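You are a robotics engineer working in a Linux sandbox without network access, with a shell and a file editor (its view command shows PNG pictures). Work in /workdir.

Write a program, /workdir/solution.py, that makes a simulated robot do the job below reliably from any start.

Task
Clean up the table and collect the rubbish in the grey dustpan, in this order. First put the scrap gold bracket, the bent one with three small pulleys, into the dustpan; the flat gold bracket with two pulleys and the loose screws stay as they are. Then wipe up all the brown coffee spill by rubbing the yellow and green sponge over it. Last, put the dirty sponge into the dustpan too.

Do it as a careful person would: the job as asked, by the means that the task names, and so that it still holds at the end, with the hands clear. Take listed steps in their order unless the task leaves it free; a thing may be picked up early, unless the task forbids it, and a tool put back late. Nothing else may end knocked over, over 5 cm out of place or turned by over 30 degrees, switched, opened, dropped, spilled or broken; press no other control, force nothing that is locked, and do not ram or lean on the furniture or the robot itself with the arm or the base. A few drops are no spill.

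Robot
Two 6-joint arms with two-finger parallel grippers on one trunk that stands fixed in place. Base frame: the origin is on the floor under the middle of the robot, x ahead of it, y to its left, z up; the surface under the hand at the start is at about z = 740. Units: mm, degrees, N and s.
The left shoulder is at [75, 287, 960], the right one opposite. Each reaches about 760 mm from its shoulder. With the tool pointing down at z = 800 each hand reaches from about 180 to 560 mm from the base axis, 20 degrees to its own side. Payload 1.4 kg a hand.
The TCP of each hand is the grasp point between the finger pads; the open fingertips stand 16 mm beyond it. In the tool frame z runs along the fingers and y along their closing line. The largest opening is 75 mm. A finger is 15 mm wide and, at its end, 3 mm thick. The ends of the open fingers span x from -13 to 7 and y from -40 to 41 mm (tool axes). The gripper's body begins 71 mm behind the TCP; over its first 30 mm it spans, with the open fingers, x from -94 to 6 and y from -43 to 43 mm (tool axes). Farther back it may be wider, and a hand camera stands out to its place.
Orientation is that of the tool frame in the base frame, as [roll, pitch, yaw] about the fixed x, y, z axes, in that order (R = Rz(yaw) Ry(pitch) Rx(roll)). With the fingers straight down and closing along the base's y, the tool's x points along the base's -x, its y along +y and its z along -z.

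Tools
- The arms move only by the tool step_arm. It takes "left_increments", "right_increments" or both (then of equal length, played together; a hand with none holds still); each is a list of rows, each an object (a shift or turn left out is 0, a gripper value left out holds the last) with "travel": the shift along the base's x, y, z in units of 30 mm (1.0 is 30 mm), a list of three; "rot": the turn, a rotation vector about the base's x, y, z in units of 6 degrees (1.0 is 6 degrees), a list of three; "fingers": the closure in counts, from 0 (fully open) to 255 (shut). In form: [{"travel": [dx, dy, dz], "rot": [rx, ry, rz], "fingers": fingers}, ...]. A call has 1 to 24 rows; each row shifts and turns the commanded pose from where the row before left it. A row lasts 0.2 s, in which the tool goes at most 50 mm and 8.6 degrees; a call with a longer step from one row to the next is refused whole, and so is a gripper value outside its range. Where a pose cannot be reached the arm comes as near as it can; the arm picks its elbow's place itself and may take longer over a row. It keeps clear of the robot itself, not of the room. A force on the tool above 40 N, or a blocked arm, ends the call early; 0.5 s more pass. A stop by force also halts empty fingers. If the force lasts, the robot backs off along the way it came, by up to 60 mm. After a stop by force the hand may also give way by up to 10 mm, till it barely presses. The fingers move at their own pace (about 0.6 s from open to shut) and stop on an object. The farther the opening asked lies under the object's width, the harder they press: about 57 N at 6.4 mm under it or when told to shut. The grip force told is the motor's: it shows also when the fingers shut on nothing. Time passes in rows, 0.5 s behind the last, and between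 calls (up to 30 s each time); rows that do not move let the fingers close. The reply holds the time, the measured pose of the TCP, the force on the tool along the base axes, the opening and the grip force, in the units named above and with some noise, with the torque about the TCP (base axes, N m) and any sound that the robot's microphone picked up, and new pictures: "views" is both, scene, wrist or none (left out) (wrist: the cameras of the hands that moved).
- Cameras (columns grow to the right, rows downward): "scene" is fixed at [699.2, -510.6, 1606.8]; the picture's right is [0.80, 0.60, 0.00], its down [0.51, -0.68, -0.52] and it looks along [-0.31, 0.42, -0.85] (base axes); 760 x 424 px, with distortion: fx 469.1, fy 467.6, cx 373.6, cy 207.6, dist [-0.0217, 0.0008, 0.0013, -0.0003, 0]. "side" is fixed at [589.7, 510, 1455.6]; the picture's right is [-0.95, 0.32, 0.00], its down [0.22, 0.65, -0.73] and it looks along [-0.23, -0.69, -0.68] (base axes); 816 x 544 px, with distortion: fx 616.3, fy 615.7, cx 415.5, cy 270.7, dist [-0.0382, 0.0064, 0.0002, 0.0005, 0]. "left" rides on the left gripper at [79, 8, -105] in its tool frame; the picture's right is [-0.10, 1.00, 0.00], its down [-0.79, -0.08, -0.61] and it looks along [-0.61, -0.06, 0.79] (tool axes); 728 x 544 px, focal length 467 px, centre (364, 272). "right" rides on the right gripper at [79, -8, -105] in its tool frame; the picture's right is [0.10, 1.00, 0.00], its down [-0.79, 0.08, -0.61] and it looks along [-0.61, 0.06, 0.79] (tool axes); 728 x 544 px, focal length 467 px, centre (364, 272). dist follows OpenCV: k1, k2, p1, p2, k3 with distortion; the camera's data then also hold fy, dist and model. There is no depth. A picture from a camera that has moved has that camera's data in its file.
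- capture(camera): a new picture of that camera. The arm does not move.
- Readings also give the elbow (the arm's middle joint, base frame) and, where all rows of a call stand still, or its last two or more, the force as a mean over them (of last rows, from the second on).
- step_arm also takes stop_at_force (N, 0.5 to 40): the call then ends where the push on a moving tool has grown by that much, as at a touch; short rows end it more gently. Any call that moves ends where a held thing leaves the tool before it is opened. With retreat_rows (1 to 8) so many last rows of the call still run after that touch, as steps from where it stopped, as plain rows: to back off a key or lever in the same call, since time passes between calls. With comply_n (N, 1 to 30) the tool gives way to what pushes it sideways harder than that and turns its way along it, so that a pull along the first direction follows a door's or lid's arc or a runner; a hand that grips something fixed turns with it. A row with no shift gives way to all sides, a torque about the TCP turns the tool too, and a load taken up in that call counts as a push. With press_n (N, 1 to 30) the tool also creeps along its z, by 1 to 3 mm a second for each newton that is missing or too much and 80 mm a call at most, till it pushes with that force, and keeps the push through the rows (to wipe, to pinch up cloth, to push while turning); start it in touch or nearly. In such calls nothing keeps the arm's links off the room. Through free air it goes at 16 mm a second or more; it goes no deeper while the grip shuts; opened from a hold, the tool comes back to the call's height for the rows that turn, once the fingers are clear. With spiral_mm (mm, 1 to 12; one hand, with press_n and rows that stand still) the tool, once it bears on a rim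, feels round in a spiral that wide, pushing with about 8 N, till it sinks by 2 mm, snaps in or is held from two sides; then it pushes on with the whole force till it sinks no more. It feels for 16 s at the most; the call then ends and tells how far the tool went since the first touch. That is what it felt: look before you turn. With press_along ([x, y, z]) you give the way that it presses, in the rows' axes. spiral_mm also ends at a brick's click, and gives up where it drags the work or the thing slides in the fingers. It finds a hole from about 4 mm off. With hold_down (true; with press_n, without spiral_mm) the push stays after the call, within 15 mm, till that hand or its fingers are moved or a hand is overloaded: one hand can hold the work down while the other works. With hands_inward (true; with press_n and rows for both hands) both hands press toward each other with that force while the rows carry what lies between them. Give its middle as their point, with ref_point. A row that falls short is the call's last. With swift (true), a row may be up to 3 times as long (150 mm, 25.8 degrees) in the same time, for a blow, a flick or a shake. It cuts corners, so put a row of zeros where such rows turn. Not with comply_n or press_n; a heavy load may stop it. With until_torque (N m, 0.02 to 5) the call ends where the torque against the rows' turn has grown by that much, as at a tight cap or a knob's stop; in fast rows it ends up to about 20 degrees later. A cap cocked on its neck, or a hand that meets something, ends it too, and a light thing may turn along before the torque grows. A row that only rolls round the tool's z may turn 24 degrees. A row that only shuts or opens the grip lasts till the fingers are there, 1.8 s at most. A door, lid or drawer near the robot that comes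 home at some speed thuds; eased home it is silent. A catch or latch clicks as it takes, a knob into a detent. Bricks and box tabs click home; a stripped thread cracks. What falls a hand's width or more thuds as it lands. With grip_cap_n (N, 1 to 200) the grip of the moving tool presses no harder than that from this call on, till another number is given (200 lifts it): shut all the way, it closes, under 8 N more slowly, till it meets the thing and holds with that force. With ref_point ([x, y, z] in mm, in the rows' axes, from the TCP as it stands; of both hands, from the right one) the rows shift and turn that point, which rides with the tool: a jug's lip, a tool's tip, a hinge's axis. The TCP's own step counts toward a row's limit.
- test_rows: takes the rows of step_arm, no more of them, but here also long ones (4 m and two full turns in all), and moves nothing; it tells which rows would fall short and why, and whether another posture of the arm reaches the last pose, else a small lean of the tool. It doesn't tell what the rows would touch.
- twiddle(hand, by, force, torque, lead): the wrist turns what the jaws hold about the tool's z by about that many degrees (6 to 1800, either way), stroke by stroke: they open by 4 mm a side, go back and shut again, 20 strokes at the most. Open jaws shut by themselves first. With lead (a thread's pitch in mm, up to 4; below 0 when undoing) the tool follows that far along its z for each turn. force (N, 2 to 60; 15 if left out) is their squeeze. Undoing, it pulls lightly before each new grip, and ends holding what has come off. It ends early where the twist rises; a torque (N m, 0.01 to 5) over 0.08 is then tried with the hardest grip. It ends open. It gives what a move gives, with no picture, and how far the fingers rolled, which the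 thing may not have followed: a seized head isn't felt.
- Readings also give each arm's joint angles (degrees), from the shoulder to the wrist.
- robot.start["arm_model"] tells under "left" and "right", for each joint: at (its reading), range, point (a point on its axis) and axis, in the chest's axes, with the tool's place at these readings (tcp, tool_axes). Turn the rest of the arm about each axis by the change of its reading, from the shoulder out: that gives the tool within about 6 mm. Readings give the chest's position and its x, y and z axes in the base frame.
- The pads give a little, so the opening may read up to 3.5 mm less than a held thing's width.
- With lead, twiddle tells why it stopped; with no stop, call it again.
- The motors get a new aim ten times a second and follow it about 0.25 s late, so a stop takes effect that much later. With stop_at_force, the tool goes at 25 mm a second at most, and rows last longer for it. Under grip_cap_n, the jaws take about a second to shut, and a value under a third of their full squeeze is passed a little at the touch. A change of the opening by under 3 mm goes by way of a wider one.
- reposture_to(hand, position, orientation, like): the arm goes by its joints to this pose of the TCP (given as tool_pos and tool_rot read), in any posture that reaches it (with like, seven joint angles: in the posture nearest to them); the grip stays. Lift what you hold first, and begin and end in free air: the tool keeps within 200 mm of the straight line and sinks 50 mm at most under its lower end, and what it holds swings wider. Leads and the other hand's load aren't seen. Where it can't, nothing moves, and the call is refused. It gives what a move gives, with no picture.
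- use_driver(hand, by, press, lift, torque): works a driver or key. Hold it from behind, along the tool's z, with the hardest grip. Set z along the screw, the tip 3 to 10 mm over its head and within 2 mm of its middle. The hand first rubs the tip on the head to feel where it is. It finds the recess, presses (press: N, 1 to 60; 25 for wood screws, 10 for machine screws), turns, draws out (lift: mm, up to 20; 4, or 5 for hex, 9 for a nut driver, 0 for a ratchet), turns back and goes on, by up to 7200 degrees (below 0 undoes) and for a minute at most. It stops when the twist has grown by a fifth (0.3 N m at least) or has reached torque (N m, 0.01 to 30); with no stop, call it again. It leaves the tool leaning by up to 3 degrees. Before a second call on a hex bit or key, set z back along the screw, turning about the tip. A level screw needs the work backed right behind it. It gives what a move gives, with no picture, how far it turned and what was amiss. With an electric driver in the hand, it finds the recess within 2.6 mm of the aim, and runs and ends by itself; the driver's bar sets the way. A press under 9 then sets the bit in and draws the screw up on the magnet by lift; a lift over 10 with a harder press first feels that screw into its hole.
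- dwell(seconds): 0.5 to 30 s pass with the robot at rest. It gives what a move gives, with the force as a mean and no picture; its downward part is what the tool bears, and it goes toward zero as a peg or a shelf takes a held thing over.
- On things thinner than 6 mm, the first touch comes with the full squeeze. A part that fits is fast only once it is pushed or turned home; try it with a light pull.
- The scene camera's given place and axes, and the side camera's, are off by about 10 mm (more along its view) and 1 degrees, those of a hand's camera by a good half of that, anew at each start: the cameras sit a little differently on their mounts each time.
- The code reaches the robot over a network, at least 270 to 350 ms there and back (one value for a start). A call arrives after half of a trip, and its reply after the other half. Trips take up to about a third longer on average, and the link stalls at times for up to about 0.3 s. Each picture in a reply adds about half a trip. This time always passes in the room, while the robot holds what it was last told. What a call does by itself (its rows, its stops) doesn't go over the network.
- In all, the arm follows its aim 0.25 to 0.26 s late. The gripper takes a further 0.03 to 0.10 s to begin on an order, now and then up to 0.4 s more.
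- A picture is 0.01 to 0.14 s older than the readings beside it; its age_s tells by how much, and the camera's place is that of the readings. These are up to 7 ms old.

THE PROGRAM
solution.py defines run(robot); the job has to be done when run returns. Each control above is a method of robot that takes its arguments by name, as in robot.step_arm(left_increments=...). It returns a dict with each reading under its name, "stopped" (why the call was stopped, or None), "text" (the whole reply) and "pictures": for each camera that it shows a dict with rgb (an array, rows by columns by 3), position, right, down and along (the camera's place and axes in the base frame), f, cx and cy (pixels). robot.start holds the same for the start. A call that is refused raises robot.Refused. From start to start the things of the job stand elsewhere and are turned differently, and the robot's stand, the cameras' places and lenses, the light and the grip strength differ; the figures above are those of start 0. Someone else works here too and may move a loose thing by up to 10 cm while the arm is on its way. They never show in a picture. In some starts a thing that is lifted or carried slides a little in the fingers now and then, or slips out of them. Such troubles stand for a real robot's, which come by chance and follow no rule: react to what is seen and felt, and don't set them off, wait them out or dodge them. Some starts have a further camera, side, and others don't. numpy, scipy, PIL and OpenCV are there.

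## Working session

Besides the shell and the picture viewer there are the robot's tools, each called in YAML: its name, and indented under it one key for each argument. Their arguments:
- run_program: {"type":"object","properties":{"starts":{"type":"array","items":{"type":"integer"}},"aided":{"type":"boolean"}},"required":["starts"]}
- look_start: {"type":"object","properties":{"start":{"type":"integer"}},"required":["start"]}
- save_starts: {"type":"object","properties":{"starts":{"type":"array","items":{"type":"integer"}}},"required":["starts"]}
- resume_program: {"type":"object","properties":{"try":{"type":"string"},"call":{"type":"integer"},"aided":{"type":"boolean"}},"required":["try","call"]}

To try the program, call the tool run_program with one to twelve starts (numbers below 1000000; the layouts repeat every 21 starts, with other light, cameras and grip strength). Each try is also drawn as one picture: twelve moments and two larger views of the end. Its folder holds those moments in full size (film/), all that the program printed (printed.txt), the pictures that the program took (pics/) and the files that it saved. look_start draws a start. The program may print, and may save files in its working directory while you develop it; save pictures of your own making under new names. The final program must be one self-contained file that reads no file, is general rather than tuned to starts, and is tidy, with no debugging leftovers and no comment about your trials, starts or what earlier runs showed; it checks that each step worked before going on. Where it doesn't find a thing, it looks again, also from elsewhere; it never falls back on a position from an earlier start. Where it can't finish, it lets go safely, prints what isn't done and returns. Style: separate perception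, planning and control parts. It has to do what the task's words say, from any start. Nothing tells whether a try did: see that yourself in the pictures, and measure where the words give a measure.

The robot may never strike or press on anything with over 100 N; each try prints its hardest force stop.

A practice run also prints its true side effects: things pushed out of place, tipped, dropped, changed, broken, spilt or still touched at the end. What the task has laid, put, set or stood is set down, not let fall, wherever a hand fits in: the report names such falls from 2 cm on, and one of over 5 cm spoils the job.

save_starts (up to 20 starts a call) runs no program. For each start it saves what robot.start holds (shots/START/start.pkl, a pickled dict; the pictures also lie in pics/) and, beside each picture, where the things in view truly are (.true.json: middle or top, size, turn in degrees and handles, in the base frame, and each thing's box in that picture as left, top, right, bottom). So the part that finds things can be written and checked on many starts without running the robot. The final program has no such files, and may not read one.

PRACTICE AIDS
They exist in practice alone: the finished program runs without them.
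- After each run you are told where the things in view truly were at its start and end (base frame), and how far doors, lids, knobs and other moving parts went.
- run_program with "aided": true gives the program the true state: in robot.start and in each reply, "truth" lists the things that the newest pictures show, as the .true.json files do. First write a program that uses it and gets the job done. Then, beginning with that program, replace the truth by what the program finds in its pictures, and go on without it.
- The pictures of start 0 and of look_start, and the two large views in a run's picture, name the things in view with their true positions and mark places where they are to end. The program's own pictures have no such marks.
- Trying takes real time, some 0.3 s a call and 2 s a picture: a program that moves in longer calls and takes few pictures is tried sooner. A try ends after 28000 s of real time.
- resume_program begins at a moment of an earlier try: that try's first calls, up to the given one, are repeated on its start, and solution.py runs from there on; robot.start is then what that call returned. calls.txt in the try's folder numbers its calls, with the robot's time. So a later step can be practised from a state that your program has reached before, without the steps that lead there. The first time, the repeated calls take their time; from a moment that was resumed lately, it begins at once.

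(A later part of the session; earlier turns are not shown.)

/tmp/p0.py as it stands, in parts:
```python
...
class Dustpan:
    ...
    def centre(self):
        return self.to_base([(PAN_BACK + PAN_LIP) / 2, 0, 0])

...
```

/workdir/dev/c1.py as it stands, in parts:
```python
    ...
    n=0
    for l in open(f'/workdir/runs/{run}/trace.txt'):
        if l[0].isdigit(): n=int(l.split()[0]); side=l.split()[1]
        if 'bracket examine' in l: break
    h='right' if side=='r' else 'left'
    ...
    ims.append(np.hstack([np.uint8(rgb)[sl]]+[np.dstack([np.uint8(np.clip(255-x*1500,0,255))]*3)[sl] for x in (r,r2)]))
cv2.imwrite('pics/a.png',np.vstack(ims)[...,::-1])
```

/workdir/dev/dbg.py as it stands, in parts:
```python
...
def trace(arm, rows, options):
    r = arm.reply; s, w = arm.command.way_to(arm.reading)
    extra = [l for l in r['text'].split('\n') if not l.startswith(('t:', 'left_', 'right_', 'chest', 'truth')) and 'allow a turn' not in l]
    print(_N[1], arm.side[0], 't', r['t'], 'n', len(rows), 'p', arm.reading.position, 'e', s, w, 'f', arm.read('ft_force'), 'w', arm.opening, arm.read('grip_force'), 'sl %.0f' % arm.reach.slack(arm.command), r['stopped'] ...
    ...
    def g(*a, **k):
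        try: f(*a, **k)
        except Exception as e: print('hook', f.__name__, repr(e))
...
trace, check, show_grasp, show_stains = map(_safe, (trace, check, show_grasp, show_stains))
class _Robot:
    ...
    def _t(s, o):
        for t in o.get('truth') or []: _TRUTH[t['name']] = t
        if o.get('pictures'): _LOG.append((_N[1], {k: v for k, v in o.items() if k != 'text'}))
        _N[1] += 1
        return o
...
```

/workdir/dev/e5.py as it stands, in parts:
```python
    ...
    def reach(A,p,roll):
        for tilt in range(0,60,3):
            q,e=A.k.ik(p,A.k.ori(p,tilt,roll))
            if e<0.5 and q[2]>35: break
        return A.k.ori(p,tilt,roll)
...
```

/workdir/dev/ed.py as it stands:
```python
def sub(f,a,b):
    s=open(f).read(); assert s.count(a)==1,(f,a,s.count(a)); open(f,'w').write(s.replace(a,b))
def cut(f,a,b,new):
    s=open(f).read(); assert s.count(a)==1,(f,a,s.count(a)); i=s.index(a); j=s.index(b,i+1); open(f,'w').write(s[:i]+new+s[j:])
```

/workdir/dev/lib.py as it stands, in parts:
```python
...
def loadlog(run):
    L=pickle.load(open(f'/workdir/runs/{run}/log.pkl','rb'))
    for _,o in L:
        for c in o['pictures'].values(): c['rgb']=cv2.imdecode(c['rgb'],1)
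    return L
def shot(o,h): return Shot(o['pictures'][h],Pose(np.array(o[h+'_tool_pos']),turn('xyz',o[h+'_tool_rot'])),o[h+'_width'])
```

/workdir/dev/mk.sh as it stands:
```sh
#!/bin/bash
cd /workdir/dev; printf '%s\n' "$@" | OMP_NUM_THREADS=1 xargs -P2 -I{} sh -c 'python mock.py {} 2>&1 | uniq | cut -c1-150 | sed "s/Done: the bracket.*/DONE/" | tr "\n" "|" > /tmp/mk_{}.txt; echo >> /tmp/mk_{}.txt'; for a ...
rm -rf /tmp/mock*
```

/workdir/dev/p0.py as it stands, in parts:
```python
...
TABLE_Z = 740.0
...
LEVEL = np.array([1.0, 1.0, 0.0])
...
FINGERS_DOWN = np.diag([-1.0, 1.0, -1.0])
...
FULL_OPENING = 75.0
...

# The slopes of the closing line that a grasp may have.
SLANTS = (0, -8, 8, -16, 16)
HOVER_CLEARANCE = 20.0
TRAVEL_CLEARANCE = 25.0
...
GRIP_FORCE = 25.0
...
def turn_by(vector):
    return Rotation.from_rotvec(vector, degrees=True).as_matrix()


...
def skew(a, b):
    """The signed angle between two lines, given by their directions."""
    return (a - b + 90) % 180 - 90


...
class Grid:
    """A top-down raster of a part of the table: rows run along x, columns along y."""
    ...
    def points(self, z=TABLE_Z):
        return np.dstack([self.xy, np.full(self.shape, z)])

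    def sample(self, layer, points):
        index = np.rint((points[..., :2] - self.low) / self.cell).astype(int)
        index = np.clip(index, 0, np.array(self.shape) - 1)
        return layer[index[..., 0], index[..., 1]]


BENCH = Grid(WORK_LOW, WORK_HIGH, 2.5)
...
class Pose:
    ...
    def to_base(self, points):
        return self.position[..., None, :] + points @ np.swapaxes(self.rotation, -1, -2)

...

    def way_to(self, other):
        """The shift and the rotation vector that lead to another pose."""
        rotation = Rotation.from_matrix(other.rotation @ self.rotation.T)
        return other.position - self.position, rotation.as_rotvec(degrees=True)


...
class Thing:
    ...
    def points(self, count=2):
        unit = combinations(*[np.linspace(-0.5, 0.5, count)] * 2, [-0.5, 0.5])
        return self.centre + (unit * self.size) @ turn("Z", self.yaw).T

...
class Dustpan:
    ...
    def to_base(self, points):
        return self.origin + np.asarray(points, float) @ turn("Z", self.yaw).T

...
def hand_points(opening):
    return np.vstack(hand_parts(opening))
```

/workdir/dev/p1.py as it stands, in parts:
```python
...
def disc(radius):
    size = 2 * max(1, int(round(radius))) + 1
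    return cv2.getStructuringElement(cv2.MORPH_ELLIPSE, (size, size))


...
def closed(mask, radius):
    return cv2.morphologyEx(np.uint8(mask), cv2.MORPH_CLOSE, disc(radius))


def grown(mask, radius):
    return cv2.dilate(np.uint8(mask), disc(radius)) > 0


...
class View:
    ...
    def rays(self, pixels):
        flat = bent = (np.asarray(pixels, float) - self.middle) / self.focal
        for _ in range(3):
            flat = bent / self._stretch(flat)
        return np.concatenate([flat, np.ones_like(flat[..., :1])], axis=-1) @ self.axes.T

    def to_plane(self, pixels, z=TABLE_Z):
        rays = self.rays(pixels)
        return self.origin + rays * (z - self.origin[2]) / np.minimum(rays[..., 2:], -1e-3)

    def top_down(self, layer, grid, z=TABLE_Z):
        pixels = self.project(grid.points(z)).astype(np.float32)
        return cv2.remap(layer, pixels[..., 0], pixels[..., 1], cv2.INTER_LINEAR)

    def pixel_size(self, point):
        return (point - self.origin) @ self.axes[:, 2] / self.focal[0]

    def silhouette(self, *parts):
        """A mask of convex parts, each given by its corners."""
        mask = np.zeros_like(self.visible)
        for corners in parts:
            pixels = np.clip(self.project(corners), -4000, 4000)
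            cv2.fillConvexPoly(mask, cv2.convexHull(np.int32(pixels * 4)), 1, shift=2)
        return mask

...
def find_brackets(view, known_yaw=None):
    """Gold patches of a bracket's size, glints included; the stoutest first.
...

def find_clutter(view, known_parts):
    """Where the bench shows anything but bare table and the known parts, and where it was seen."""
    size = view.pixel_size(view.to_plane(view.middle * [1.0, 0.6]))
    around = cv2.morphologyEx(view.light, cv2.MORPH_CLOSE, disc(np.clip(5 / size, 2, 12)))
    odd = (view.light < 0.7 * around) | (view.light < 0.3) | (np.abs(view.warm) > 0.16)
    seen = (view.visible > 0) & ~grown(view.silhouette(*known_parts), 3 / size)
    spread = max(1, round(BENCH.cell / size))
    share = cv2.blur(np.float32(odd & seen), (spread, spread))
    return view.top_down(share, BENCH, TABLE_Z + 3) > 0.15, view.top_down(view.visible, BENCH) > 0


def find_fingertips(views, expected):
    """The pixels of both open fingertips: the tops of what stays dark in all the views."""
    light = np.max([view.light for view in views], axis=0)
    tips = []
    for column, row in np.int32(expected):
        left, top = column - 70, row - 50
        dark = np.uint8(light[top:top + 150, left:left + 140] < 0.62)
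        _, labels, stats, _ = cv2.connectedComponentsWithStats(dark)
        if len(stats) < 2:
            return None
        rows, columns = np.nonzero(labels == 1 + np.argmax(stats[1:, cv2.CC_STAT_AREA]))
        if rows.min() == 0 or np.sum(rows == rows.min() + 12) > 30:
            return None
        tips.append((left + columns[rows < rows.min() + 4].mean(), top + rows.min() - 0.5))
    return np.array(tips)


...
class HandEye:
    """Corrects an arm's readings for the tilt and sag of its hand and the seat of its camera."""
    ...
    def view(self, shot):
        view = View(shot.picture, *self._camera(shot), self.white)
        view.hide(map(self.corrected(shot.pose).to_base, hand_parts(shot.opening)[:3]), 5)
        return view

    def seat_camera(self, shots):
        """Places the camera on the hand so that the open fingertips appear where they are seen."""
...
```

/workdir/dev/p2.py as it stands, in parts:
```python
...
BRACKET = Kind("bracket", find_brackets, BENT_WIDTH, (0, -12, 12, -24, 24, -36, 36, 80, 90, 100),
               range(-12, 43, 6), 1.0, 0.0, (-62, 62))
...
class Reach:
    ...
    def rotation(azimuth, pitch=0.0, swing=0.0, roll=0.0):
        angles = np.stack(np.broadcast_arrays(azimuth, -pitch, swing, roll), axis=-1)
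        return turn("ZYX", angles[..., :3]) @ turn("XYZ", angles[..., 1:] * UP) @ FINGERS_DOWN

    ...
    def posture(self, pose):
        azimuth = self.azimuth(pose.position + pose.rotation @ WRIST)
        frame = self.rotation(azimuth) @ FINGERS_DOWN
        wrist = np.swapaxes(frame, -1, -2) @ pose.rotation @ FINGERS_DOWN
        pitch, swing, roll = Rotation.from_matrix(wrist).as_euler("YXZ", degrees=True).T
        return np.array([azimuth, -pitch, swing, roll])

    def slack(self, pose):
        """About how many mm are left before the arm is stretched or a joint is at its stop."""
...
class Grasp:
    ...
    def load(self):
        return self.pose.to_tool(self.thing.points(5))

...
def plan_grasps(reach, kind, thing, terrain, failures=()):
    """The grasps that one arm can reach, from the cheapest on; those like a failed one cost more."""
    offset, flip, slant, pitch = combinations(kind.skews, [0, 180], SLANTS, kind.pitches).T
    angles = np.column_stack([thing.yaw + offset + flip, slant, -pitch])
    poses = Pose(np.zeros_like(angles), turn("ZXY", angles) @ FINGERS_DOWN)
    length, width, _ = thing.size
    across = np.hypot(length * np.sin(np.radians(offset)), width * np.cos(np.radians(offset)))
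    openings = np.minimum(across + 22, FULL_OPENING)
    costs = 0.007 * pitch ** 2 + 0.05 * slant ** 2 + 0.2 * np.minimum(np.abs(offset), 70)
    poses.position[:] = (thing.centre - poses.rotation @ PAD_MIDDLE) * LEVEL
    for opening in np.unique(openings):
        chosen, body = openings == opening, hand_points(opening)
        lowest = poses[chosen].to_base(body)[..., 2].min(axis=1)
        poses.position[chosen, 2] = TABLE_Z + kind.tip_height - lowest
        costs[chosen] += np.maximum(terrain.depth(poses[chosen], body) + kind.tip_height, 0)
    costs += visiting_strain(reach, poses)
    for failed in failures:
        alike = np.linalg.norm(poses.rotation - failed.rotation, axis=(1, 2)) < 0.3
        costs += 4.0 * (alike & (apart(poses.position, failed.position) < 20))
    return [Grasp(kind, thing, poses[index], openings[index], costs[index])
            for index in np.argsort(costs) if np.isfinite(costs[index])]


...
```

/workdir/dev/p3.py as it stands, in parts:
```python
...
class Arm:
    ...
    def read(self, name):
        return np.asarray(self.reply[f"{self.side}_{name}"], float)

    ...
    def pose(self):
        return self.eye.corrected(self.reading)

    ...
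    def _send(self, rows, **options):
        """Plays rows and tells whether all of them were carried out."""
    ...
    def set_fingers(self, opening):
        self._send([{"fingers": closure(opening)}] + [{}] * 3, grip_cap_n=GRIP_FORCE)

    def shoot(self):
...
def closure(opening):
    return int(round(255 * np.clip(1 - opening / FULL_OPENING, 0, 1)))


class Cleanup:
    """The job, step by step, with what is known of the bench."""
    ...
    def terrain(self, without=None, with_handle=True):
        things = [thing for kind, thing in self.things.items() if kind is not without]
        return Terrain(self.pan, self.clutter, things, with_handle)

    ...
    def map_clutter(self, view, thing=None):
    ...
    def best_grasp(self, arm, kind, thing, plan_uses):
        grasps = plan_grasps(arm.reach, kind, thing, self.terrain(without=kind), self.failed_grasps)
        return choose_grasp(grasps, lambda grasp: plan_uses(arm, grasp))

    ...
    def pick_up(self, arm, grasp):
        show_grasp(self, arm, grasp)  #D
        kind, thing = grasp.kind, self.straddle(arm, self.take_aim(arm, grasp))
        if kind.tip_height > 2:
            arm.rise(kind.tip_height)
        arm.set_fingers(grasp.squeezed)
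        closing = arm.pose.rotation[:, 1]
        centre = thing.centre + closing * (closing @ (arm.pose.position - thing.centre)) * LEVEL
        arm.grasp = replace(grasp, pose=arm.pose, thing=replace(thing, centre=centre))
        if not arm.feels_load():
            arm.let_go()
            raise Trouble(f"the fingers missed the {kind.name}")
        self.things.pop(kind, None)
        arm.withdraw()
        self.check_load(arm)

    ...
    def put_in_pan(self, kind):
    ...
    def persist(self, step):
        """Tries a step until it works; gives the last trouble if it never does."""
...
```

```bash
cd /workdir/dev; mkdir -p bak/v015; cp p?.py dbg.py bak/v015; python - <<'E'
from ed import *
cut('p1.py','def find_clutter(','def find_fingertips(','''def find_threads(view, least_length):
    """A mask of long, fine lines, such as a cord's."""
    blue = view.light * np.exp(-view.warm)
    lines = closed(blue < 0.94 * cv2.morphologyEx(blue, cv2.MORPH_CLOSE, disc(3)), 2)
    _, labels, stats, _ = cv2.connectedComponentsWithStats(np.uint8(grown(lines, 2)))
    lengths = np.hypot(stats[:, cv2.CC_STAT_WIDTH], stats[:, cv2.CC_STAT_HEIGHT])
    return (lines > 0) & (lengths[labels] > least_length)


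def find_clutter(view, known_parts):
    """Where the bench shows anything but bare table and the known parts, and where it was seen."""
    size = view.pixel_size(view.to_plane(view.middle * [1.0, 0.6]))
    around = cv2.morphologyEx(view.light, cv2.MORPH_CLOSE, disc(np.clip(5 / size, 2, 12)))
    odd = (view.light < 0.7 * around) | (view.light < 0.3) | (np.abs(view.warm) > 0.16)
    odd |= find_threads(view, 20 / size)
    seen = (view.visible > 0) & ~grown(view.silhouette(*known_parts), 3 / size)
    spread = max(1, round(BENCH.cell / size))
    share = cv2.blur(np.float32(odd & seen), (spread, spread))
    return view.top_down(share, BENCH, TABLE_Z + 3) > 0.15, view.top_down(view.visible, BENCH) > 0


''')
sub('p0.py','''# The slopes of the closing line that a grasp may have.
SLANTS = (0, -8, 8, -16, 16)
''','''# The slopes that a grasp's closing line may have, and how much higher they may set one fingertip.
SLANTS = (0, -8, 8, -16, 16, -22, 22, -28, 28)
GREATEST_TIP_STEP = 25.0
''')
sub('p2.py','''    openings = np.minimum(across + 22, FULL_OPENING)
    costs = 0.007 * pitch ** 2 + 0.05 * slant ** 2 + 0.2 * np.minimum(np.abs(offset), 70)
''','''    openings = np.minimum(across + 22 - np.abs(slant) / 6, FULL_OPENING)
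    tip_steps = openings * np.sin(np.radians(np.abs(slant)))
    costs = 0.007 * pitch ** 2 + 0.03 * tip_steps ** 2 + 0.2 * np.abs(offset)
    costs[tip_steps > GREATEST_TIP_STEP] = np.inf
''')
sub('p2.py','costs[chosen] += np.maximum(terrain.depth','costs[chosen] += 2 * np.maximum(terrain.depth')
E
cat > c2.py <<'E'
from lib import *
import sys,re
ims=[]
for run in sys.argv[1:]:
    L=loadlog(run); n=0; tilt=[]
    T=open(f'/workdir/runs/{run}/trace.txt').read().split('\n')
    for l in T:
        if re.match(r'\d+ [lr] t',l): n=int(l.split()[0]); side=l.split()[1]
        if l.startswith('# tilt'): tilt.append(np.array(l.split('[')[1].split(']')[0].split(),float))
        if l.startswith('# pan'): pan=l
        if 'bracket examine' in l: break
    h='right' if side=='r' else 'left'
    class R: start=L[0][1]
    J=Cleanup(R); arm=J.arms[h=='right']
    arm.eye.seat_camera([shot(o,h) for k,o in L[1:] if h in o['pictures']][:4]); arm.eye.tilt=turn_by(tilt[h=='right'])
    J.pan=Dustpan(np.array(pan.split('[')[1].split(']')[0].split(),float),float(pan.split(']')[1].split()[0]))
    o=[o for k,o in L if k==n-1][0]; s=shot(o,h); v=arm.eye.view(s)
    b=min([t for t in find_brackets(v) if t.whole],key=lambda t:-t.size[1]); J.map_clutter(v,b); J.things[BRACKET]=b
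    arm=J.arms[1]; t0=time.time(); g=J.best_grasp(arm,BRACKET,b,J.spots_in_pan)
    e=Rotation.from_matrix(g.pose.rotation @ FINGERS_DOWN).as_euler('ZXY', degrees=True)
    print(run,np.array(b.size),'cost %.1f'%g.cost,'skew',round(skew(e[0],b.yaw)),e[1:],'open %.0f'%g.opening,arm.reach.posture(g.pose),'slack %.0f'%arm.reach.slack(g.pose),'%.1fs'%(time.time()-t0))
    G=Grid(b.centre[:2]-80,b.centre[:2]+80,0.5); im=v.top_down(np.uint8(s.picture['rgb']),G,745).copy()
    m=BENCH.sample(J.clutter,G.points()); im[m]=im[m]*0.6+np.array([0,60,100])
    P=g.pose.to_base(hand_points(g.opening))
    for p in P[P[:,2]<775]:
        u=(p[:2]-G.low)/G.cell; hh=int(np.clip((p[2]-740)*7,0,255)); cv2.circle(im,(int(u[1]),int(u[0])),2,(255-hh,0,hh),-1)
    im=np.ascontiguousarray(im[::-1,::-1]); cv2.putText(im,run,(3,14),0,.5,(255,0,255)); ims.append(im)
while len(ims)%5: ims.append(ims[0]*0)
cv2.imwrite('pics/a.png',np.vstack([np.hstack(ims[i:i+5]) for i in range(0,len(ims),5)])[...,::-1])
E
python c2.py $(cd ../runs; ls -d 012* 015*)
```

```text
012_start0 [53.4 30.5 27. ] cost 26.5 skew -12 [28. 12.] open 49 [  9.   29.5   7.1 -99.1] slack 15 0.1s
012_start18 [67.  32.4 27. ] cost 32.2 skew 0 [ 22. -42.] open 51 [ 15.4  42.8 -20.2 -51.6] slack 18 0.1s
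012_start3 [55.7 28.8 27. ] cost 16.7 skew 0 [  8. -30.] open 49 [ 8.4 27.  15.8 12.4] slack 24 0.1s
012_start8 [62.5 33.  27. ] cost 32.3 skew 12 [ 28. -30.] open 52 [ 16.8  39.4  -8.3 -56.8] slack 19 0.2s
012_start9 [56.5 31.2 27. ] cost 11.4 skew 0 [ -8. -24.] open 52 [15.8 21.5 13.5 49.6] slack 34 0.3s
015_start43 [54.8 32.6 27. ] cost 21.8 skew -12 [-28.   6.] open 51 [ 14.8  28.6   0.7 102.5] slack 27 0.2s
015_start44 [55.  28.8 27. ] cost 12.3 skew 0 [ -8. -30.] open 49 [30.2 30.5 -5.7  6.1] slack 41 0.2s
015_start46 [58.3 33.5 27. ] cost 21.5 skew 0 [28. -6.] open 51 [ 10.9  27.2  -9.1 -95.9] slack 21 0.1s
015_start47 [54.5 31.8 27. ] cost 12.5 skew 0 [22. -6.] open 50 [  5.6  22.6  -2.7 -81.8] slack 34 0.2sTraceback (most recent call last):
  File "/workdir/dev/c2.py", line 29, in <module>
    cv2.imwrite('pics/a.png',np.vstack([np.hstack(ims[i:i+5]) for i in range(0,len(ims),5)])[...,::-1])
                             ~~~~~~~~~^^^^^^^^^^^^^^^^^^^^^^^^^^^^^^^^^^^^^^^^^^^^^^^^^^^^^^
    return _nx.concatenate(arrs, 0, dtype=dtype, casting=casting)
           ~~~~~~~~~~~~~~~^^^^^^^^^^^^^^^^^^^^^^^^^^^^^^^^^^^^^^^
ValueError: all the input array dimensions except for the concatenation axis must match exactly, but along dimension 1, the array at index 0 has size 1600 and the array at index 1 has size 1601
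```

View /workdir/dev/pics/a.png

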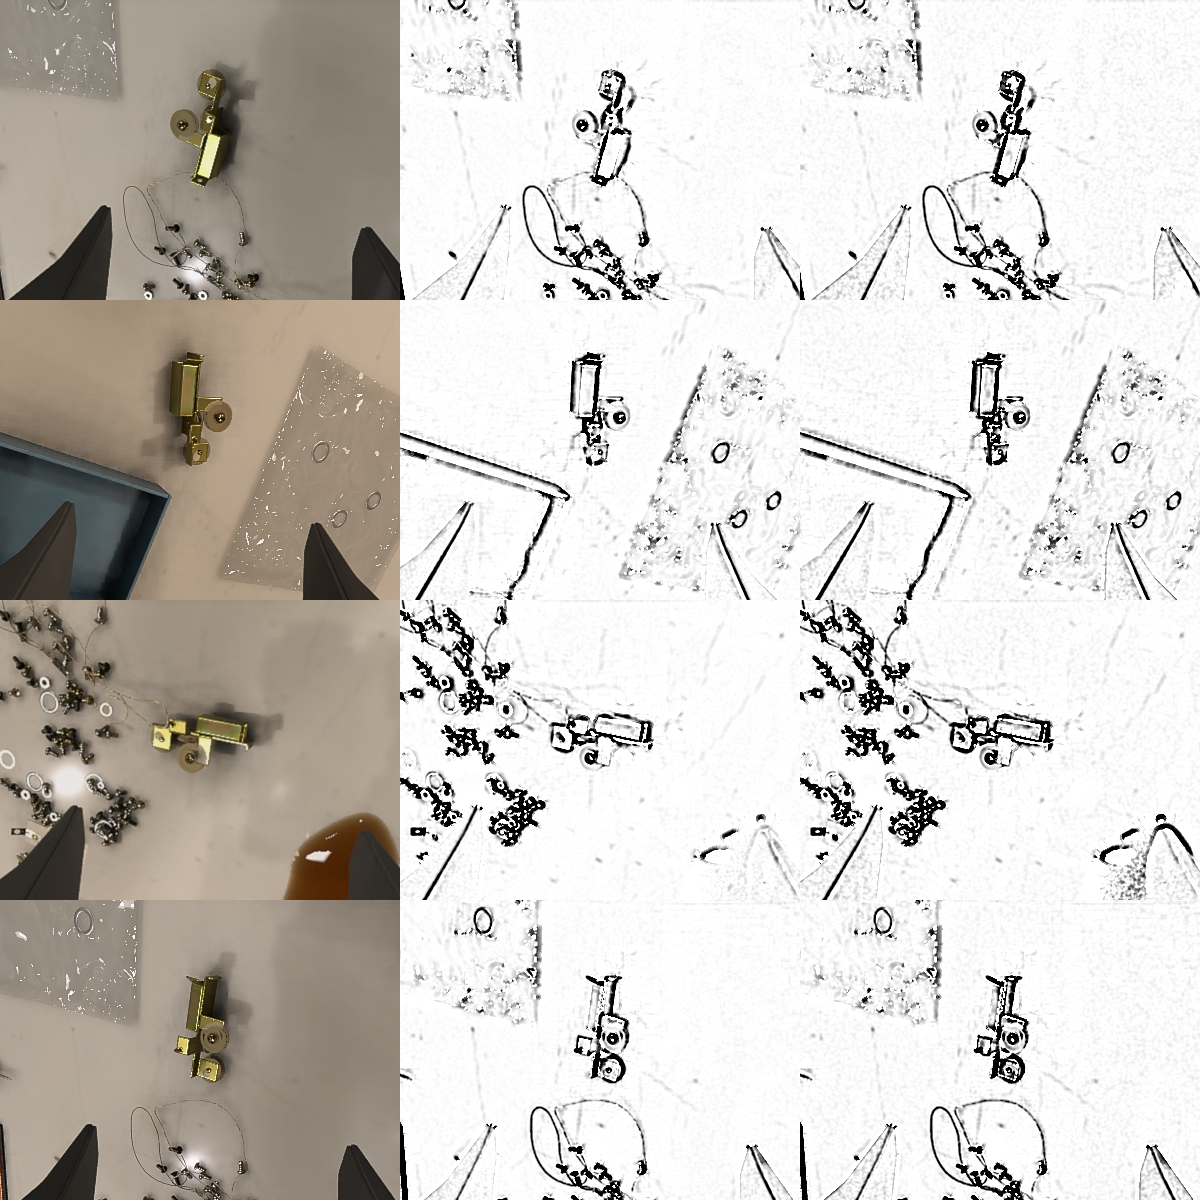

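```bash
cd /workdir/dev; sed -i 's/im=np.ascontiguousarray(im\[::-1,::-1\])/im=np.ascontiguousarray(im[:320,:320][::-1,::-1])/' c2.py; python c2.py $(cd ../runs; ls -d 012* 015*) >/dev/null && echo ok
```

```text
ok
```

View /workdir/dev/pics/a.png

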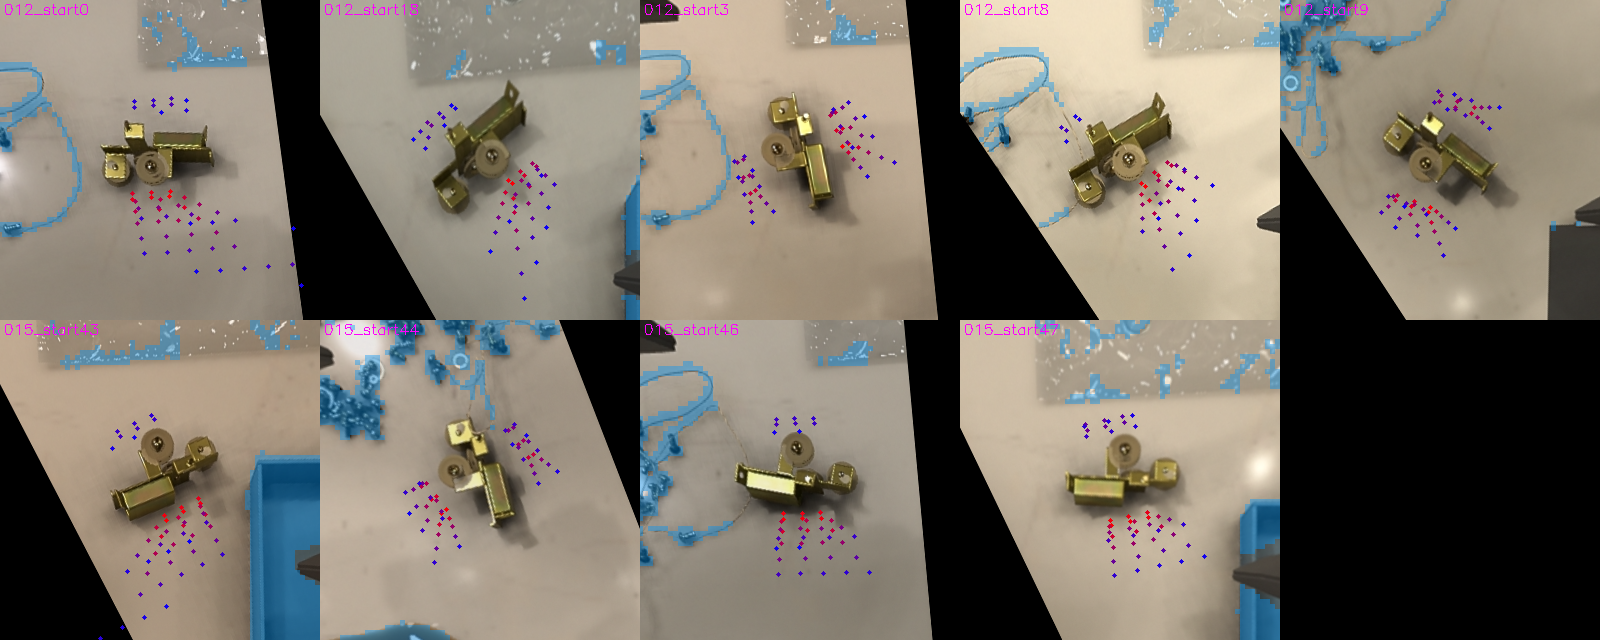

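```bash
cd /workdir/dev; cat > c3.py <<'E'
from lib import *
out=[]
for i in range(40):
    st=load(i)
    for h in ('left','right'):
        s=shot(st,h); v=HandEye(s).view(s)
        blue=v.light*np.exp(-v.warm); r=1-blue/cv2.morphologyEx(blue,cv2.MORPH_CLOSE,disc(3))
        m=(v.visible>0)&(v.light>0.6)&(abs(v.warm)<0.1)
        if m.sum()>20000: out.append(np.percentile(r[m],[50,75,90,97])*100)
out=np.array(out); np.set_printoptions(precision=2); print(len(out),np.percentile(out,[0,50,90,100],axis=0))
E
python c3.py
python - <<'E'
from ed import *
cut('p1.py','def find_threads(','def find_clutter(','''def find_threads(view):
    """A mask of fine lines, such as a cord's, followed from where they are clear into where they fade."""
    blue = view.light * np.exp(-view.warm) + 0.1
    contrast = 1 - blue / cv2.morphologyEx(blue, cv2.MORPH_CLOSE, disc(3))
    faint = contrast > 0.02 + 5 * np.median(contrast)
    _, labels = cv2.connectedComponents(np.uint8(grown(faint, 3)))
    clear_pixels = np.bincount(labels.ravel(), contrast.ravel() > 0.08)
    return (closed(faint, 2) > 0) & (clear_pixels[labels] > 50)


''')
sub('p1.py','find_threads(view, 20 / size)','find_threads(view)')
sub('p2.py','across + 22 - np.abs(slant) / 6','across + 22 - np.abs(slant) / 10')
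cut('p2.py','''        poses.position[chosen, 2] = TABLE_Z''','''        costs[chosen] +=''','''        poses.position[chosen, 2] = TABLE_Z + kind.tip_height - lowest
        poses.position[chosen] += poses[chosen].centring_shift(thing.centre)
''')
sub('p0.py','''    def way_to(self, other):''','''    def centring_shift(self, point):
        """The level shift that brings a point midway between the fingers."""
        closing = self.rotation[..., 1]
        beside = np.sum(closing * (point - self.position), axis=-1, keepdims=True)
        return closing * LEVEL * beside / (1 - closing[..., 2:] ** 2)

    def way_to(self, other):''')
sub('p3.py','''        closing = arm.pose.rotation[:, 1]
        centre = thing.centre + closing * (closing @ (arm.pose.position - thing.centre)) * LEVEL
''','''        centre = thing.centre - arm.pose.centring_shift(thing.centre)
''')
sub('p3.py','''        self._send([{"fingers": closure(opening)}] + [{}] * 3, grip_cap_n=GRIP_FORCE)
''','''        for _ in range(3):
            if self._send([{"fingers": closure(opening)}] + [{}] * 3, grip_cap_n=GRIP_FORCE):
                break
''')
E
cat > build.sh <<'E'
#!/bin/bash
cd /workdir/dev
if [ "$1" = final ]; then cat p0.py p1.py p2.py p3.py | grep -v '#D$' > ../solution.py
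else cat p0.py p1.py p2.py p3.py dbg.py > ../solution.py; fi
if [ "$1" = bracket ]; then cat >> ../solution.py <<'P'
def _only(self):
    print(self.persist(self.survey), self.persist(lambda: self.put_in_pan(BRACKET)))
Cleanup.run = _only
P
fi
python -m py_compile ../solution.py && wc -l ../solution.py
E
python c2.py $(cd ../runs; ls -d 012* 015*); ./build.sh; ./mk.sh 4 8
```

```text
80 [[0.   0.3  0.61 1.23]
 [0.07 0.39 0.82 2.13]
 [0.1  0.45 1.   3.01]
 [0.17 0.61 1.18 3.71]]
012_start0 [53.4 30.5 27. ] cost 23.6 skew -12 [28. 12.] open 51 [  9.2  29.5   7.  -99.2] slack 22 0.1s
012_start18 [67.  32.4 27. ] cost 30.5 skew 0 [ 22. -42.] open 52 [ 15.   42.9 -20.  -51.3] slack 22 0.2s
012_start3 [55.7 28.8 27. ] cost 16.4 skew 0 [  8. -30.] open 50 [ 8.3 27.  15.8 12.5] slack 24 0.1s
012_start8 [62.5 33.  27. ] cost 29.8 skew 0 [ 28. -24.] open 52 [ 16.7  34.9 -10.2 -66.9] slack 15 0.2s
012_start9 [56.5 31.2 27. ] cost 11.0 skew 0 [ -8. -24.] open 52 [15.9 21.5 13.4 49.5] slack 34 0.2s
015_start43 [54.8 32.6 27. ] cost 22.3 skew 12 [ 16. -36.] open 54 [ 13.3  35.1 -18.1 -49.9] slack 23 0.2s
015_start44 [55.  28.8 27. ] cost 12.3 skew 0 [ -8. -30.] open 50 [30.3 30.5 -5.8  6. ] slack 41 0.2s
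015_start46 [58.3 33.5 27. ] cost 22.9 skew -12 [22. 12.] open 55 [   6.9   24.2    6.2 -103.6] slack 17 0.1s
015_start47 [54.5 31.8 27. ] cost 12.4 skew 0 [22.  0.] open 52 [  3.6  21.6   4.  -80. ] slack 32 0.1s
1559 ../solution.py
== 4|DONE|  calls 186 dirt 0 {'B': ([50., 66.]), 'S': ([ 46., -19.])} fall {'B': 5, 'S': 5} panhits 0 unused set() 10s|
== 8|DONE|  calls 188 dirt 0 {'B': ([ 40., -59.]), 'S': ([48., 40.])} fall {'B': 5, 'S': 5} panhits 0 unused set() 11s|
```

View /workdir/dev/pics/a.png

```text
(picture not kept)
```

```bash
cd /workdir/dev; ./build.sh bracket; ./mk.sh 4
```

```text
1562 ../solution.py
== 4|None None|  calls 64 dirt 1153 {'B': ([50., 66.]), 'S': ([483.,  11.])} fall {'B': 5} panhits 0 unused set() 4s|
```

run_program:
  starts: [46,0,8,18]
  aided: true

```text
start 46: the program ran to its end; ended at 227 s after 134 calls; force stops 0; side effects: dust sponge was laid on the spill, not wiped over it; picture: runs/016_start46/film.png
truly, at the start (base frame, mm): three pulley bracket middle [671.0, -167.0, 753.0], turned 95.0 degrees; dustpan middle [425.0, -386.0, 772.0], turned 91.0 degrees; sponge middle [406.0, 97.0, 756.0]; 5 mm pan head screw middle [592.0, -11.0, 742.0], turned 93.0 degrees; 7 mm pan head screw middle [592.0, -23.0, 742.0], turned -39.0 degrees; sorting tray middle [628.0, -385.0, 750.0], turned -90.0 degrees; 5 mm pan head screw middle [599.0, -10.0, 742.0], turned 68.0 degrees; 7 mm pan head screw middle [598.0, -22.0, 742.0], turned -36.0 degrees; 8 mm pan head screw middle [606.0, 3.0, 746.0], turned 52.0 degrees; snapped dial cord middle [647.0, -96.0, 751.0]; 12.2 mm crowned washer middle [607.0, 2.0, 743.0], turned -19.0 degrees; 5 mm pan head screw middle [620.0, -55.0, 742.0], turned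 107.0 degrees; 5 mm pan head screw middle [603.0, -19.0, 742.0], turned 174.0 degrees; 7 mm pan head screw middle [604.0, -14.0, 742.0], turned 114.0 degrees; 5 mm pan head screw middle [604.0, -26.0, 742.0], turned 119.0 degrees; split washer middle [629.0, -66.0, 740.0], turned -28.0 degrees
truly, at the end (base frame, mm): three pulley bracket middle [348.0, -348.0, 757.0], turned -62.0 degrees; dustpan middle [424.0, -387.0, 772.0], turned 91.0 degrees; sponge middle [406.0, 97.0, 756.0]; dial cord pulley middle [339.0, -349.0, 760.0], turned to 1018.9 degrees (shut 0.0, open 360.0); dial cord pulley middle [346.0, -342.0, 751.0], turned to -2.3 degrees (shut 0.0, open 360.0); dial cord pulley middle [339.0, -328.0, 748.0], turned to -8.3 degrees (shut 0.0, open 360.0); sorting tray middle [628.0, -385.0, 750.0], turned -90.0 degrees; 5 mm pan head screw middle [636.0, -87.0, 742.0], turned -82.0 degrees; 6 mm pan head screw middle [639.0, -82.0, 742.0], turned -65.0 degrees; split washer middle [629.0, -66.0, 740.0], turned -28.0 degrees; cross screwdriver middle [605.0, 310.0, 755.0], turned -82.0 degrees; snapped dial cord middle [684.0, -115.0, 753.0]; 5 mm pan head screw middle [620.0, -55.0, 742.0], turned 107.0 degrees; 7 mm pan head screw middle [627.0, -55.0, 742.0], turned 147.0 degrees; 5 mm pan head screw middle [658.0, -81.0, 742.0], turned -21.0 degrees; 6 mm pan head screw middle [672.0, -98.0, 742.0], turned 72.0 degrees
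truly, parts that move: dial cord pulley turns from 0 (shut) to 360 (open) degrees: -0 at the start, -0 to -0 on the way, -0 at the end; dial cord pulley turns from 0 (shut) to 360 (open) degrees: -0 at the start, -0 to -0 on the way, -0 at the end; dial cord pulley turns from 0 (shut) to 360 (open) degrees: -0 at the start, -0 to -0 on the way, -0 at the end; dial cord pulley turns from 0 (shut) to 360 (open) degrees: 0 at the start, 0 to 0 on the way, 0 at the end; dial cord pulley turns from 0 (shut) to 360 (open) degrees: 0 at the start, 0 to 0 on the way, -0 at the end; dial cord pulley turns from 0 (shut) to 360 (open) degrees: 0 at the start, 0 to 0 on the way, 0 at the end; dial cord pulley turns from 0 (shut) to 360 (open) degrees: -0 at the start, -0 to -0 on the way, 0 at the end; dial cord pulley turns from 0 (shut) to 360 (open) degrees: 0 at the start, 0 to 0 on the way, 0 at the end
TROUBLE the fingers missed the bracket
TROUBLE the right arm was stopped: stopped in row 5 (right hand): the held thing left the tool; the commanded pose is now the measured one
TROUBLE the fingers missed the bracket
None None

start 0: the program ran to its end; ended at 121 s after 75 calls; force stops 0; side effects: dust sponge was laid on the spill, not wiped over it; picture: runs/016_start0/film.png
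truly, at the start (base frame, mm): three pulley bracket middle [679.0, -134.0, 753.0], turned -74.0 degrees; dustpan middle [445.0, -232.0, 772.0], turned -90.0 degrees; sponge middle [451.0, 140.0, 756.0]; sorting tray middle [628.0, -335.0, 750.0], turned -90.0 degrees; dial cord pulley middle [670.0, -133.0, 756.0], turned to -0.0 degrees (shut 0.0, open 360.0); snapped dial cord middle [647.0, -46.0, 751.0]; dial cord pulley middle [679.0, -128.0, 747.0], turned to -0.0 degrees (shut 0.0, open 360.0); dial cord pulley middle [620.0, 122.0, 749.0], turned to -0.0 degrees (shut 0.0, open 360.0); dial cord pulley middle [674.0, -113.0, 744.0], turned to 0.0 degrees (shut 0.0, open 360.0); 13 mm flat washer middle [623.0, 29.0, 740.0], turned -39.0 degrees; two pulley bracket middle [629.0, 110.0, 746.0], turned -90.0 degrees
truly, at the end (base frame, mm): three pulley bracket middle [526.0, -256.0, 756.0], turned -26.0 degrees; dustpan middle [448.0, -230.0, 772.0], turned -90.0 degrees; sponge middle [451.0, 140.0, 756.0]; dial cord pulley middle [527.0, -253.0, 764.0], turned to -79.6 degrees (shut 0.0, open 360.0); dial cord pulley middle [503.0, -255.0, 760.0], turned to -18.0 degrees (shut 0.0, open 360.0); dial cord pulley middle [518.0, -259.0, 756.0], turned to 1.6 degrees (shut 0.0, open 360.0); sorting tray middle [628.0, -335.0, 750.0], turned -90.0 degrees; 6 mm pan head screw middle [646.0, -59.0, 742.0], turned -158.0 degrees; bagged pot washer middle [772.0, -172.0, 741.0], turned -90.0 degrees; snapped dial cord middle [647.0, -46.0, 751.0]; tuner circuit board middle [730.0, -525.0, 749.0], turned -82.0 degrees; pulled tuning knob middle [630.0, -600.0, 749.0], turned -90.0 degrees; 6 mm pan head screw middle [639.0, -31.0, 742.0], turned -65.0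 degrees; 6 mm pan head screw middle [672.0, -48.0, 742.0], turned 72.0 degrees; 5 mm pan head screw middle [660.0, -39.0, 742.0], turned 15.0 degrees; 6 mm pan head screw middle [668.0, -43.0, 742.0], turned 88.0 degrees
truly, parts that move: dial cord pulley turns from 0 (shut) to 360 (open) degrees: -0 at the start, -0 to -0 on the way, -0 at the end; dial cord pulley turns from 0 (shut) to 360 (open) degrees: -0 at the start, -0 to -0 on the way, -0 at the end; dial cord pulley turns from 0 (shut) to 360 (open) degrees: -0 at the start, -0 to -0 on the way, -0 at the end; dial cord pulley turns from 0 (shut) to 360 (open) degrees: 0 at the start, 0 to 0 on the way, 0 at the end; dial cord pulley turns from 0 (shut) to 360 (open) degrees: -0 at the start, -0 to -0 on the way, -0 at the end; dial cord pulley turns from 0 (shut) to 360 (open) degrees: -0 at the start, -0 to -0 on the way, -0 at the end; parts scale tare button slides from 0 (shut) to 2 (open) mm: -0 at the start, -0 to -0 on the way, -0 at the end; dial cord pulley turns from 0 (shut) to 360 (open) degrees: -13.4 at the start, -13.4 to -13.4 on the way, -13.4 at the end
TROUBLE the right arm was stopped: stopped in row 1 (right hand): the held thing left the tool; the commanded pose is now the measured one
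None None

start 8: the program ran to its end; ended at 131 s after 68 calls; force stops 0; side effects: dust sponge was laid on the spill, not wiped over it; picture: runs/016_start8/film.png
truly, at the start (base frame, mm): three pulley bracket middle [677.0, -112.0, 753.0], turned -44.0 degrees; dustpan middle [445.0, -232.0, 772.0], turned -90.0 degrees; sponge middle [432.0, 188.0, 756.0]; dial cord pulley middle [620.0, 122.0, 749.0], turned to -0.0 degrees (shut 0.0, open 360.0); snapped dial cord middle [647.0, -46.0, 751.0]; dial cord pulley middle [669.0, -116.0, 756.0], turned to 0.0 degrees (shut 0.0, open 360.0); dial cord pulley middle [663.0, -96.0, 744.0], turned to 1.7 degrees (shut 0.0, open 360.0); two pulley bracket middle [630.0, 110.0, 746.0], turned -90.0 degrees
truly, at the end (base frame, mm): three pulley bracket middle [389.0, -278.0, 757.0], turned 129.0 degrees; dustpan middle [445.0, -232.0, 772.0], turned -90.0 degrees; sponge middle [432.0, 188.0, 756.0]; dial cord pulley middle [397.0, -276.0, 760.0], turned to -462.1 degrees (shut 0.0, open 360.0); dial cord pulley middle [392.0, -284.0, 751.0], turned to -26.2 degrees (shut 0.0, open 360.0); dial cord pulley middle [401.0, -296.0, 748.0], turned to 16.0 degrees (shut 0.0, open 360.0); sorting tray middle [628.0, -335.0, 750.0], turned -90.0 degrees; 6 mm pan head screw middle [647.0, -60.0, 742.0], turned -152.0 degrees; snapped dial cord middle [645.0, -49.0, 750.0]; 5 mm pan head screw middle [636.0, -37.0, 742.0], turned -81.0 degrees; 6 mm pan head screw middle [639.0, -32.0, 742.0], turned -65.0 degrees; 5 mm pan head screw middle [644.0, -29.0, 742.0], turned 14.0 degrees; split washer middle [629.0, -16.0, 740.0], turned -28.0 degrees; 5 mm pan head screw middle [620.0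, -5.0, 742.0], turned 107.0 degrees; 5 mm pan head screw middle [660.0, -39.0, 742.0], turned 15.0 degrees; 5 mm pan head screw middle [640.0, -16.0, 742.0], turned -66.0 degrees
truly, parts that move: dial cord pulley turns from 0 (shut) to 360 (open) degrees: -0 at the start, -0 to -0 on the way, -0 at the end; dial cord pulley turns from 0 (shut) to 360 (open) degrees: 0 at the start, 0 to 0 on the way, 0 at the end; dial cord pulley turns from 0 (shut) to 360 (open) degrees: 1.7 at the start, 1.7 to 1.7 on the way, 1.7 at the end; dial cord pulley turns from 0 (shut) to 360 (open) degrees: -0 at the start, -0 to -0 on the way, -0 at the end; dial cord pulley turns from 0 (shut) to 360 (open) degrees: -0 at the start, -0 to -0 on the way, -0 at the end; dial cord pulley turns from 0 (shut) to 360 (open) degrees: -0 at the start, -0 to -0 on the way, -0 at the end; parts scale tare button slides from 0 (shut) to 2 (open) mm: -0 at the start, -0 to -0 on the way, -0 at the end; dial cord pulley turns from 0 (shut) to 360 (open) degrees: -462.6 at the start, -462.6 to -462.6 on the way, -462.6 at the end
None None

start 18: the program ran to its end; ended at 159 s after 94 calls; force stops 0; side effects: dust sponge was laid on the spill, not wiped over it; picture: runs/016_start18/film.png
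truly, at the start (base frame, mm): three pulley bracket middle [693.0, -156.0, 753.0], turned -35.0 degrees; dustpan middle [445.0, -232.0, 772.0], turned -90.0 degrees; sponge middle [374.0, 170.0, 756.0]; sorting tray middle [628.0, -335.0, 750.0], turned -90.0 degrees; 7 mm pan head screw middle [592.0, 27.0, 742.0], turned -39.0 degrees; 7 mm pan head screw middle [599.0, 53.0, 742.0], turned 179.0 degrees; 8 mm pan head screw middle [606.0, 53.0, 746.0], turned 52.0 degrees; 12.2 mm crowned washer middle [607.0, 52.0, 743.0], turned -19.0 degrees; dial cord pulley middle [620.0, 122.0, 749.0], turned to -0.0 degrees (shut 0.0, open 360.0); dial cord pulley middle [686.0, -161.0, 756.0], turned to -0.0 degrees (shut 0.0, open 360.0); dial cord pulley middle [676.0, -142.0, 744.0], turned to 0.0 degrees (shut 0.0, open 360.0); snapped dial cord middle [647.0, -46.0, 751.0]; two pulley bracket middle [629.0, 110.0, 746.0], turned -90.0 degrees; dial cord pulley middle [689.0, -152.0, 747.0], turned to -0.0 degrees (shut 0.0, open 360.0); dial pointer carriage middle [638.0, 79.0, 747.0], turned -86.0 degrees
truly, at the end (base frame, mm): three pulley bracket middle [379.0, -266.0, 757.0], turned 125.0 degrees; dustpan middle [445.0, -232.0, 772.0], turned -90.0 degrees; sponge middle [374.0, 170.0, 756.0]; dial cord pulley middle [388.0, -264.0, 760.0], turned to -377.8 degrees (shut 0.0, open 360.0); dial cord pulley middle [381.0, -271.0, 751.0], turned to 0.0 degrees (shut 0.0, open 360.0); dial cord pulley middle [390.0, -285.0, 748.0], turned to 0.3 degrees (shut 0.0, open 360.0); sorting tray middle [628.0, -335.0, 750.0], turned -90.0 degrees; 6 mm pan head screw middle [646.0, -59.0, 742.0], turned -158.0 degrees; snapped dial cord middle [647.0, -46.0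, 751.0]; 5 mm pan head screw middle [636.0, -37.0, 742.0], turned -81.0 degrees; 6 mm pan head screw middle [639.0, -31.0, 742.0], turned -65.0 degrees; 5 mm pan head screw middle [644.0, -29.0, 742.0], turned 14.0 degrees; split washer middle [629.0, -16.0, 740.0], turned -28.0 degrees; 5 mm pan head screw middle [620.0, -5.0, 742.0], turned 107.0 degrees; 5 mm pan head screw middle [660.0, -39.0, 742.0], turned 15.0 degrees; 5 mm pan head screw middle [640.0, -16.0, 742.0], turned -66.0 degrees
truly, parts that move: dial cord pulley turns from 0 (shut) to 360 (open) degrees: -0 at the start, -0 to -0 on the way, -0 at the end; dial cord pulley turns from 0 (shut) to 360 (open) degrees: -0 at the start, -0 to -0 on the way, -0 at the end; dial cord pulley turns from 0 (shut) to 360 (open) degrees: 0 at the start, 0 to 0 on the way, 0 at the end; dial cord pulley turns from 0 (shut) to 360 (open) degrees: -0 at the start, -0 to -0 on the way, -0 at the end; dial cord pulley turns from 0 (shut) to 360 (open) degrees: -0 at the start, -0 to -0 on the way, -0 at the end; dial cord pulley turns from 0 (shut) to 360 (open) degrees: -0 at the start, -0 to -0 on the way, -0 at the end; parts scale tare button slides from 0 (shut) to 2 (open) mm: -0 at the start, -0 to -0 on the way, -0 at the end; dial cord pulley turns from 0 (shut) to 360 (open) degrees: 29.3 at the start, 29.3 to 29.3 on the way, 29.3 at the end
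TROUBLE the right arm was stopped: stopped in row 3 (right hand): the held thing left the tool; the commanded pose is now the measured one
None None
```

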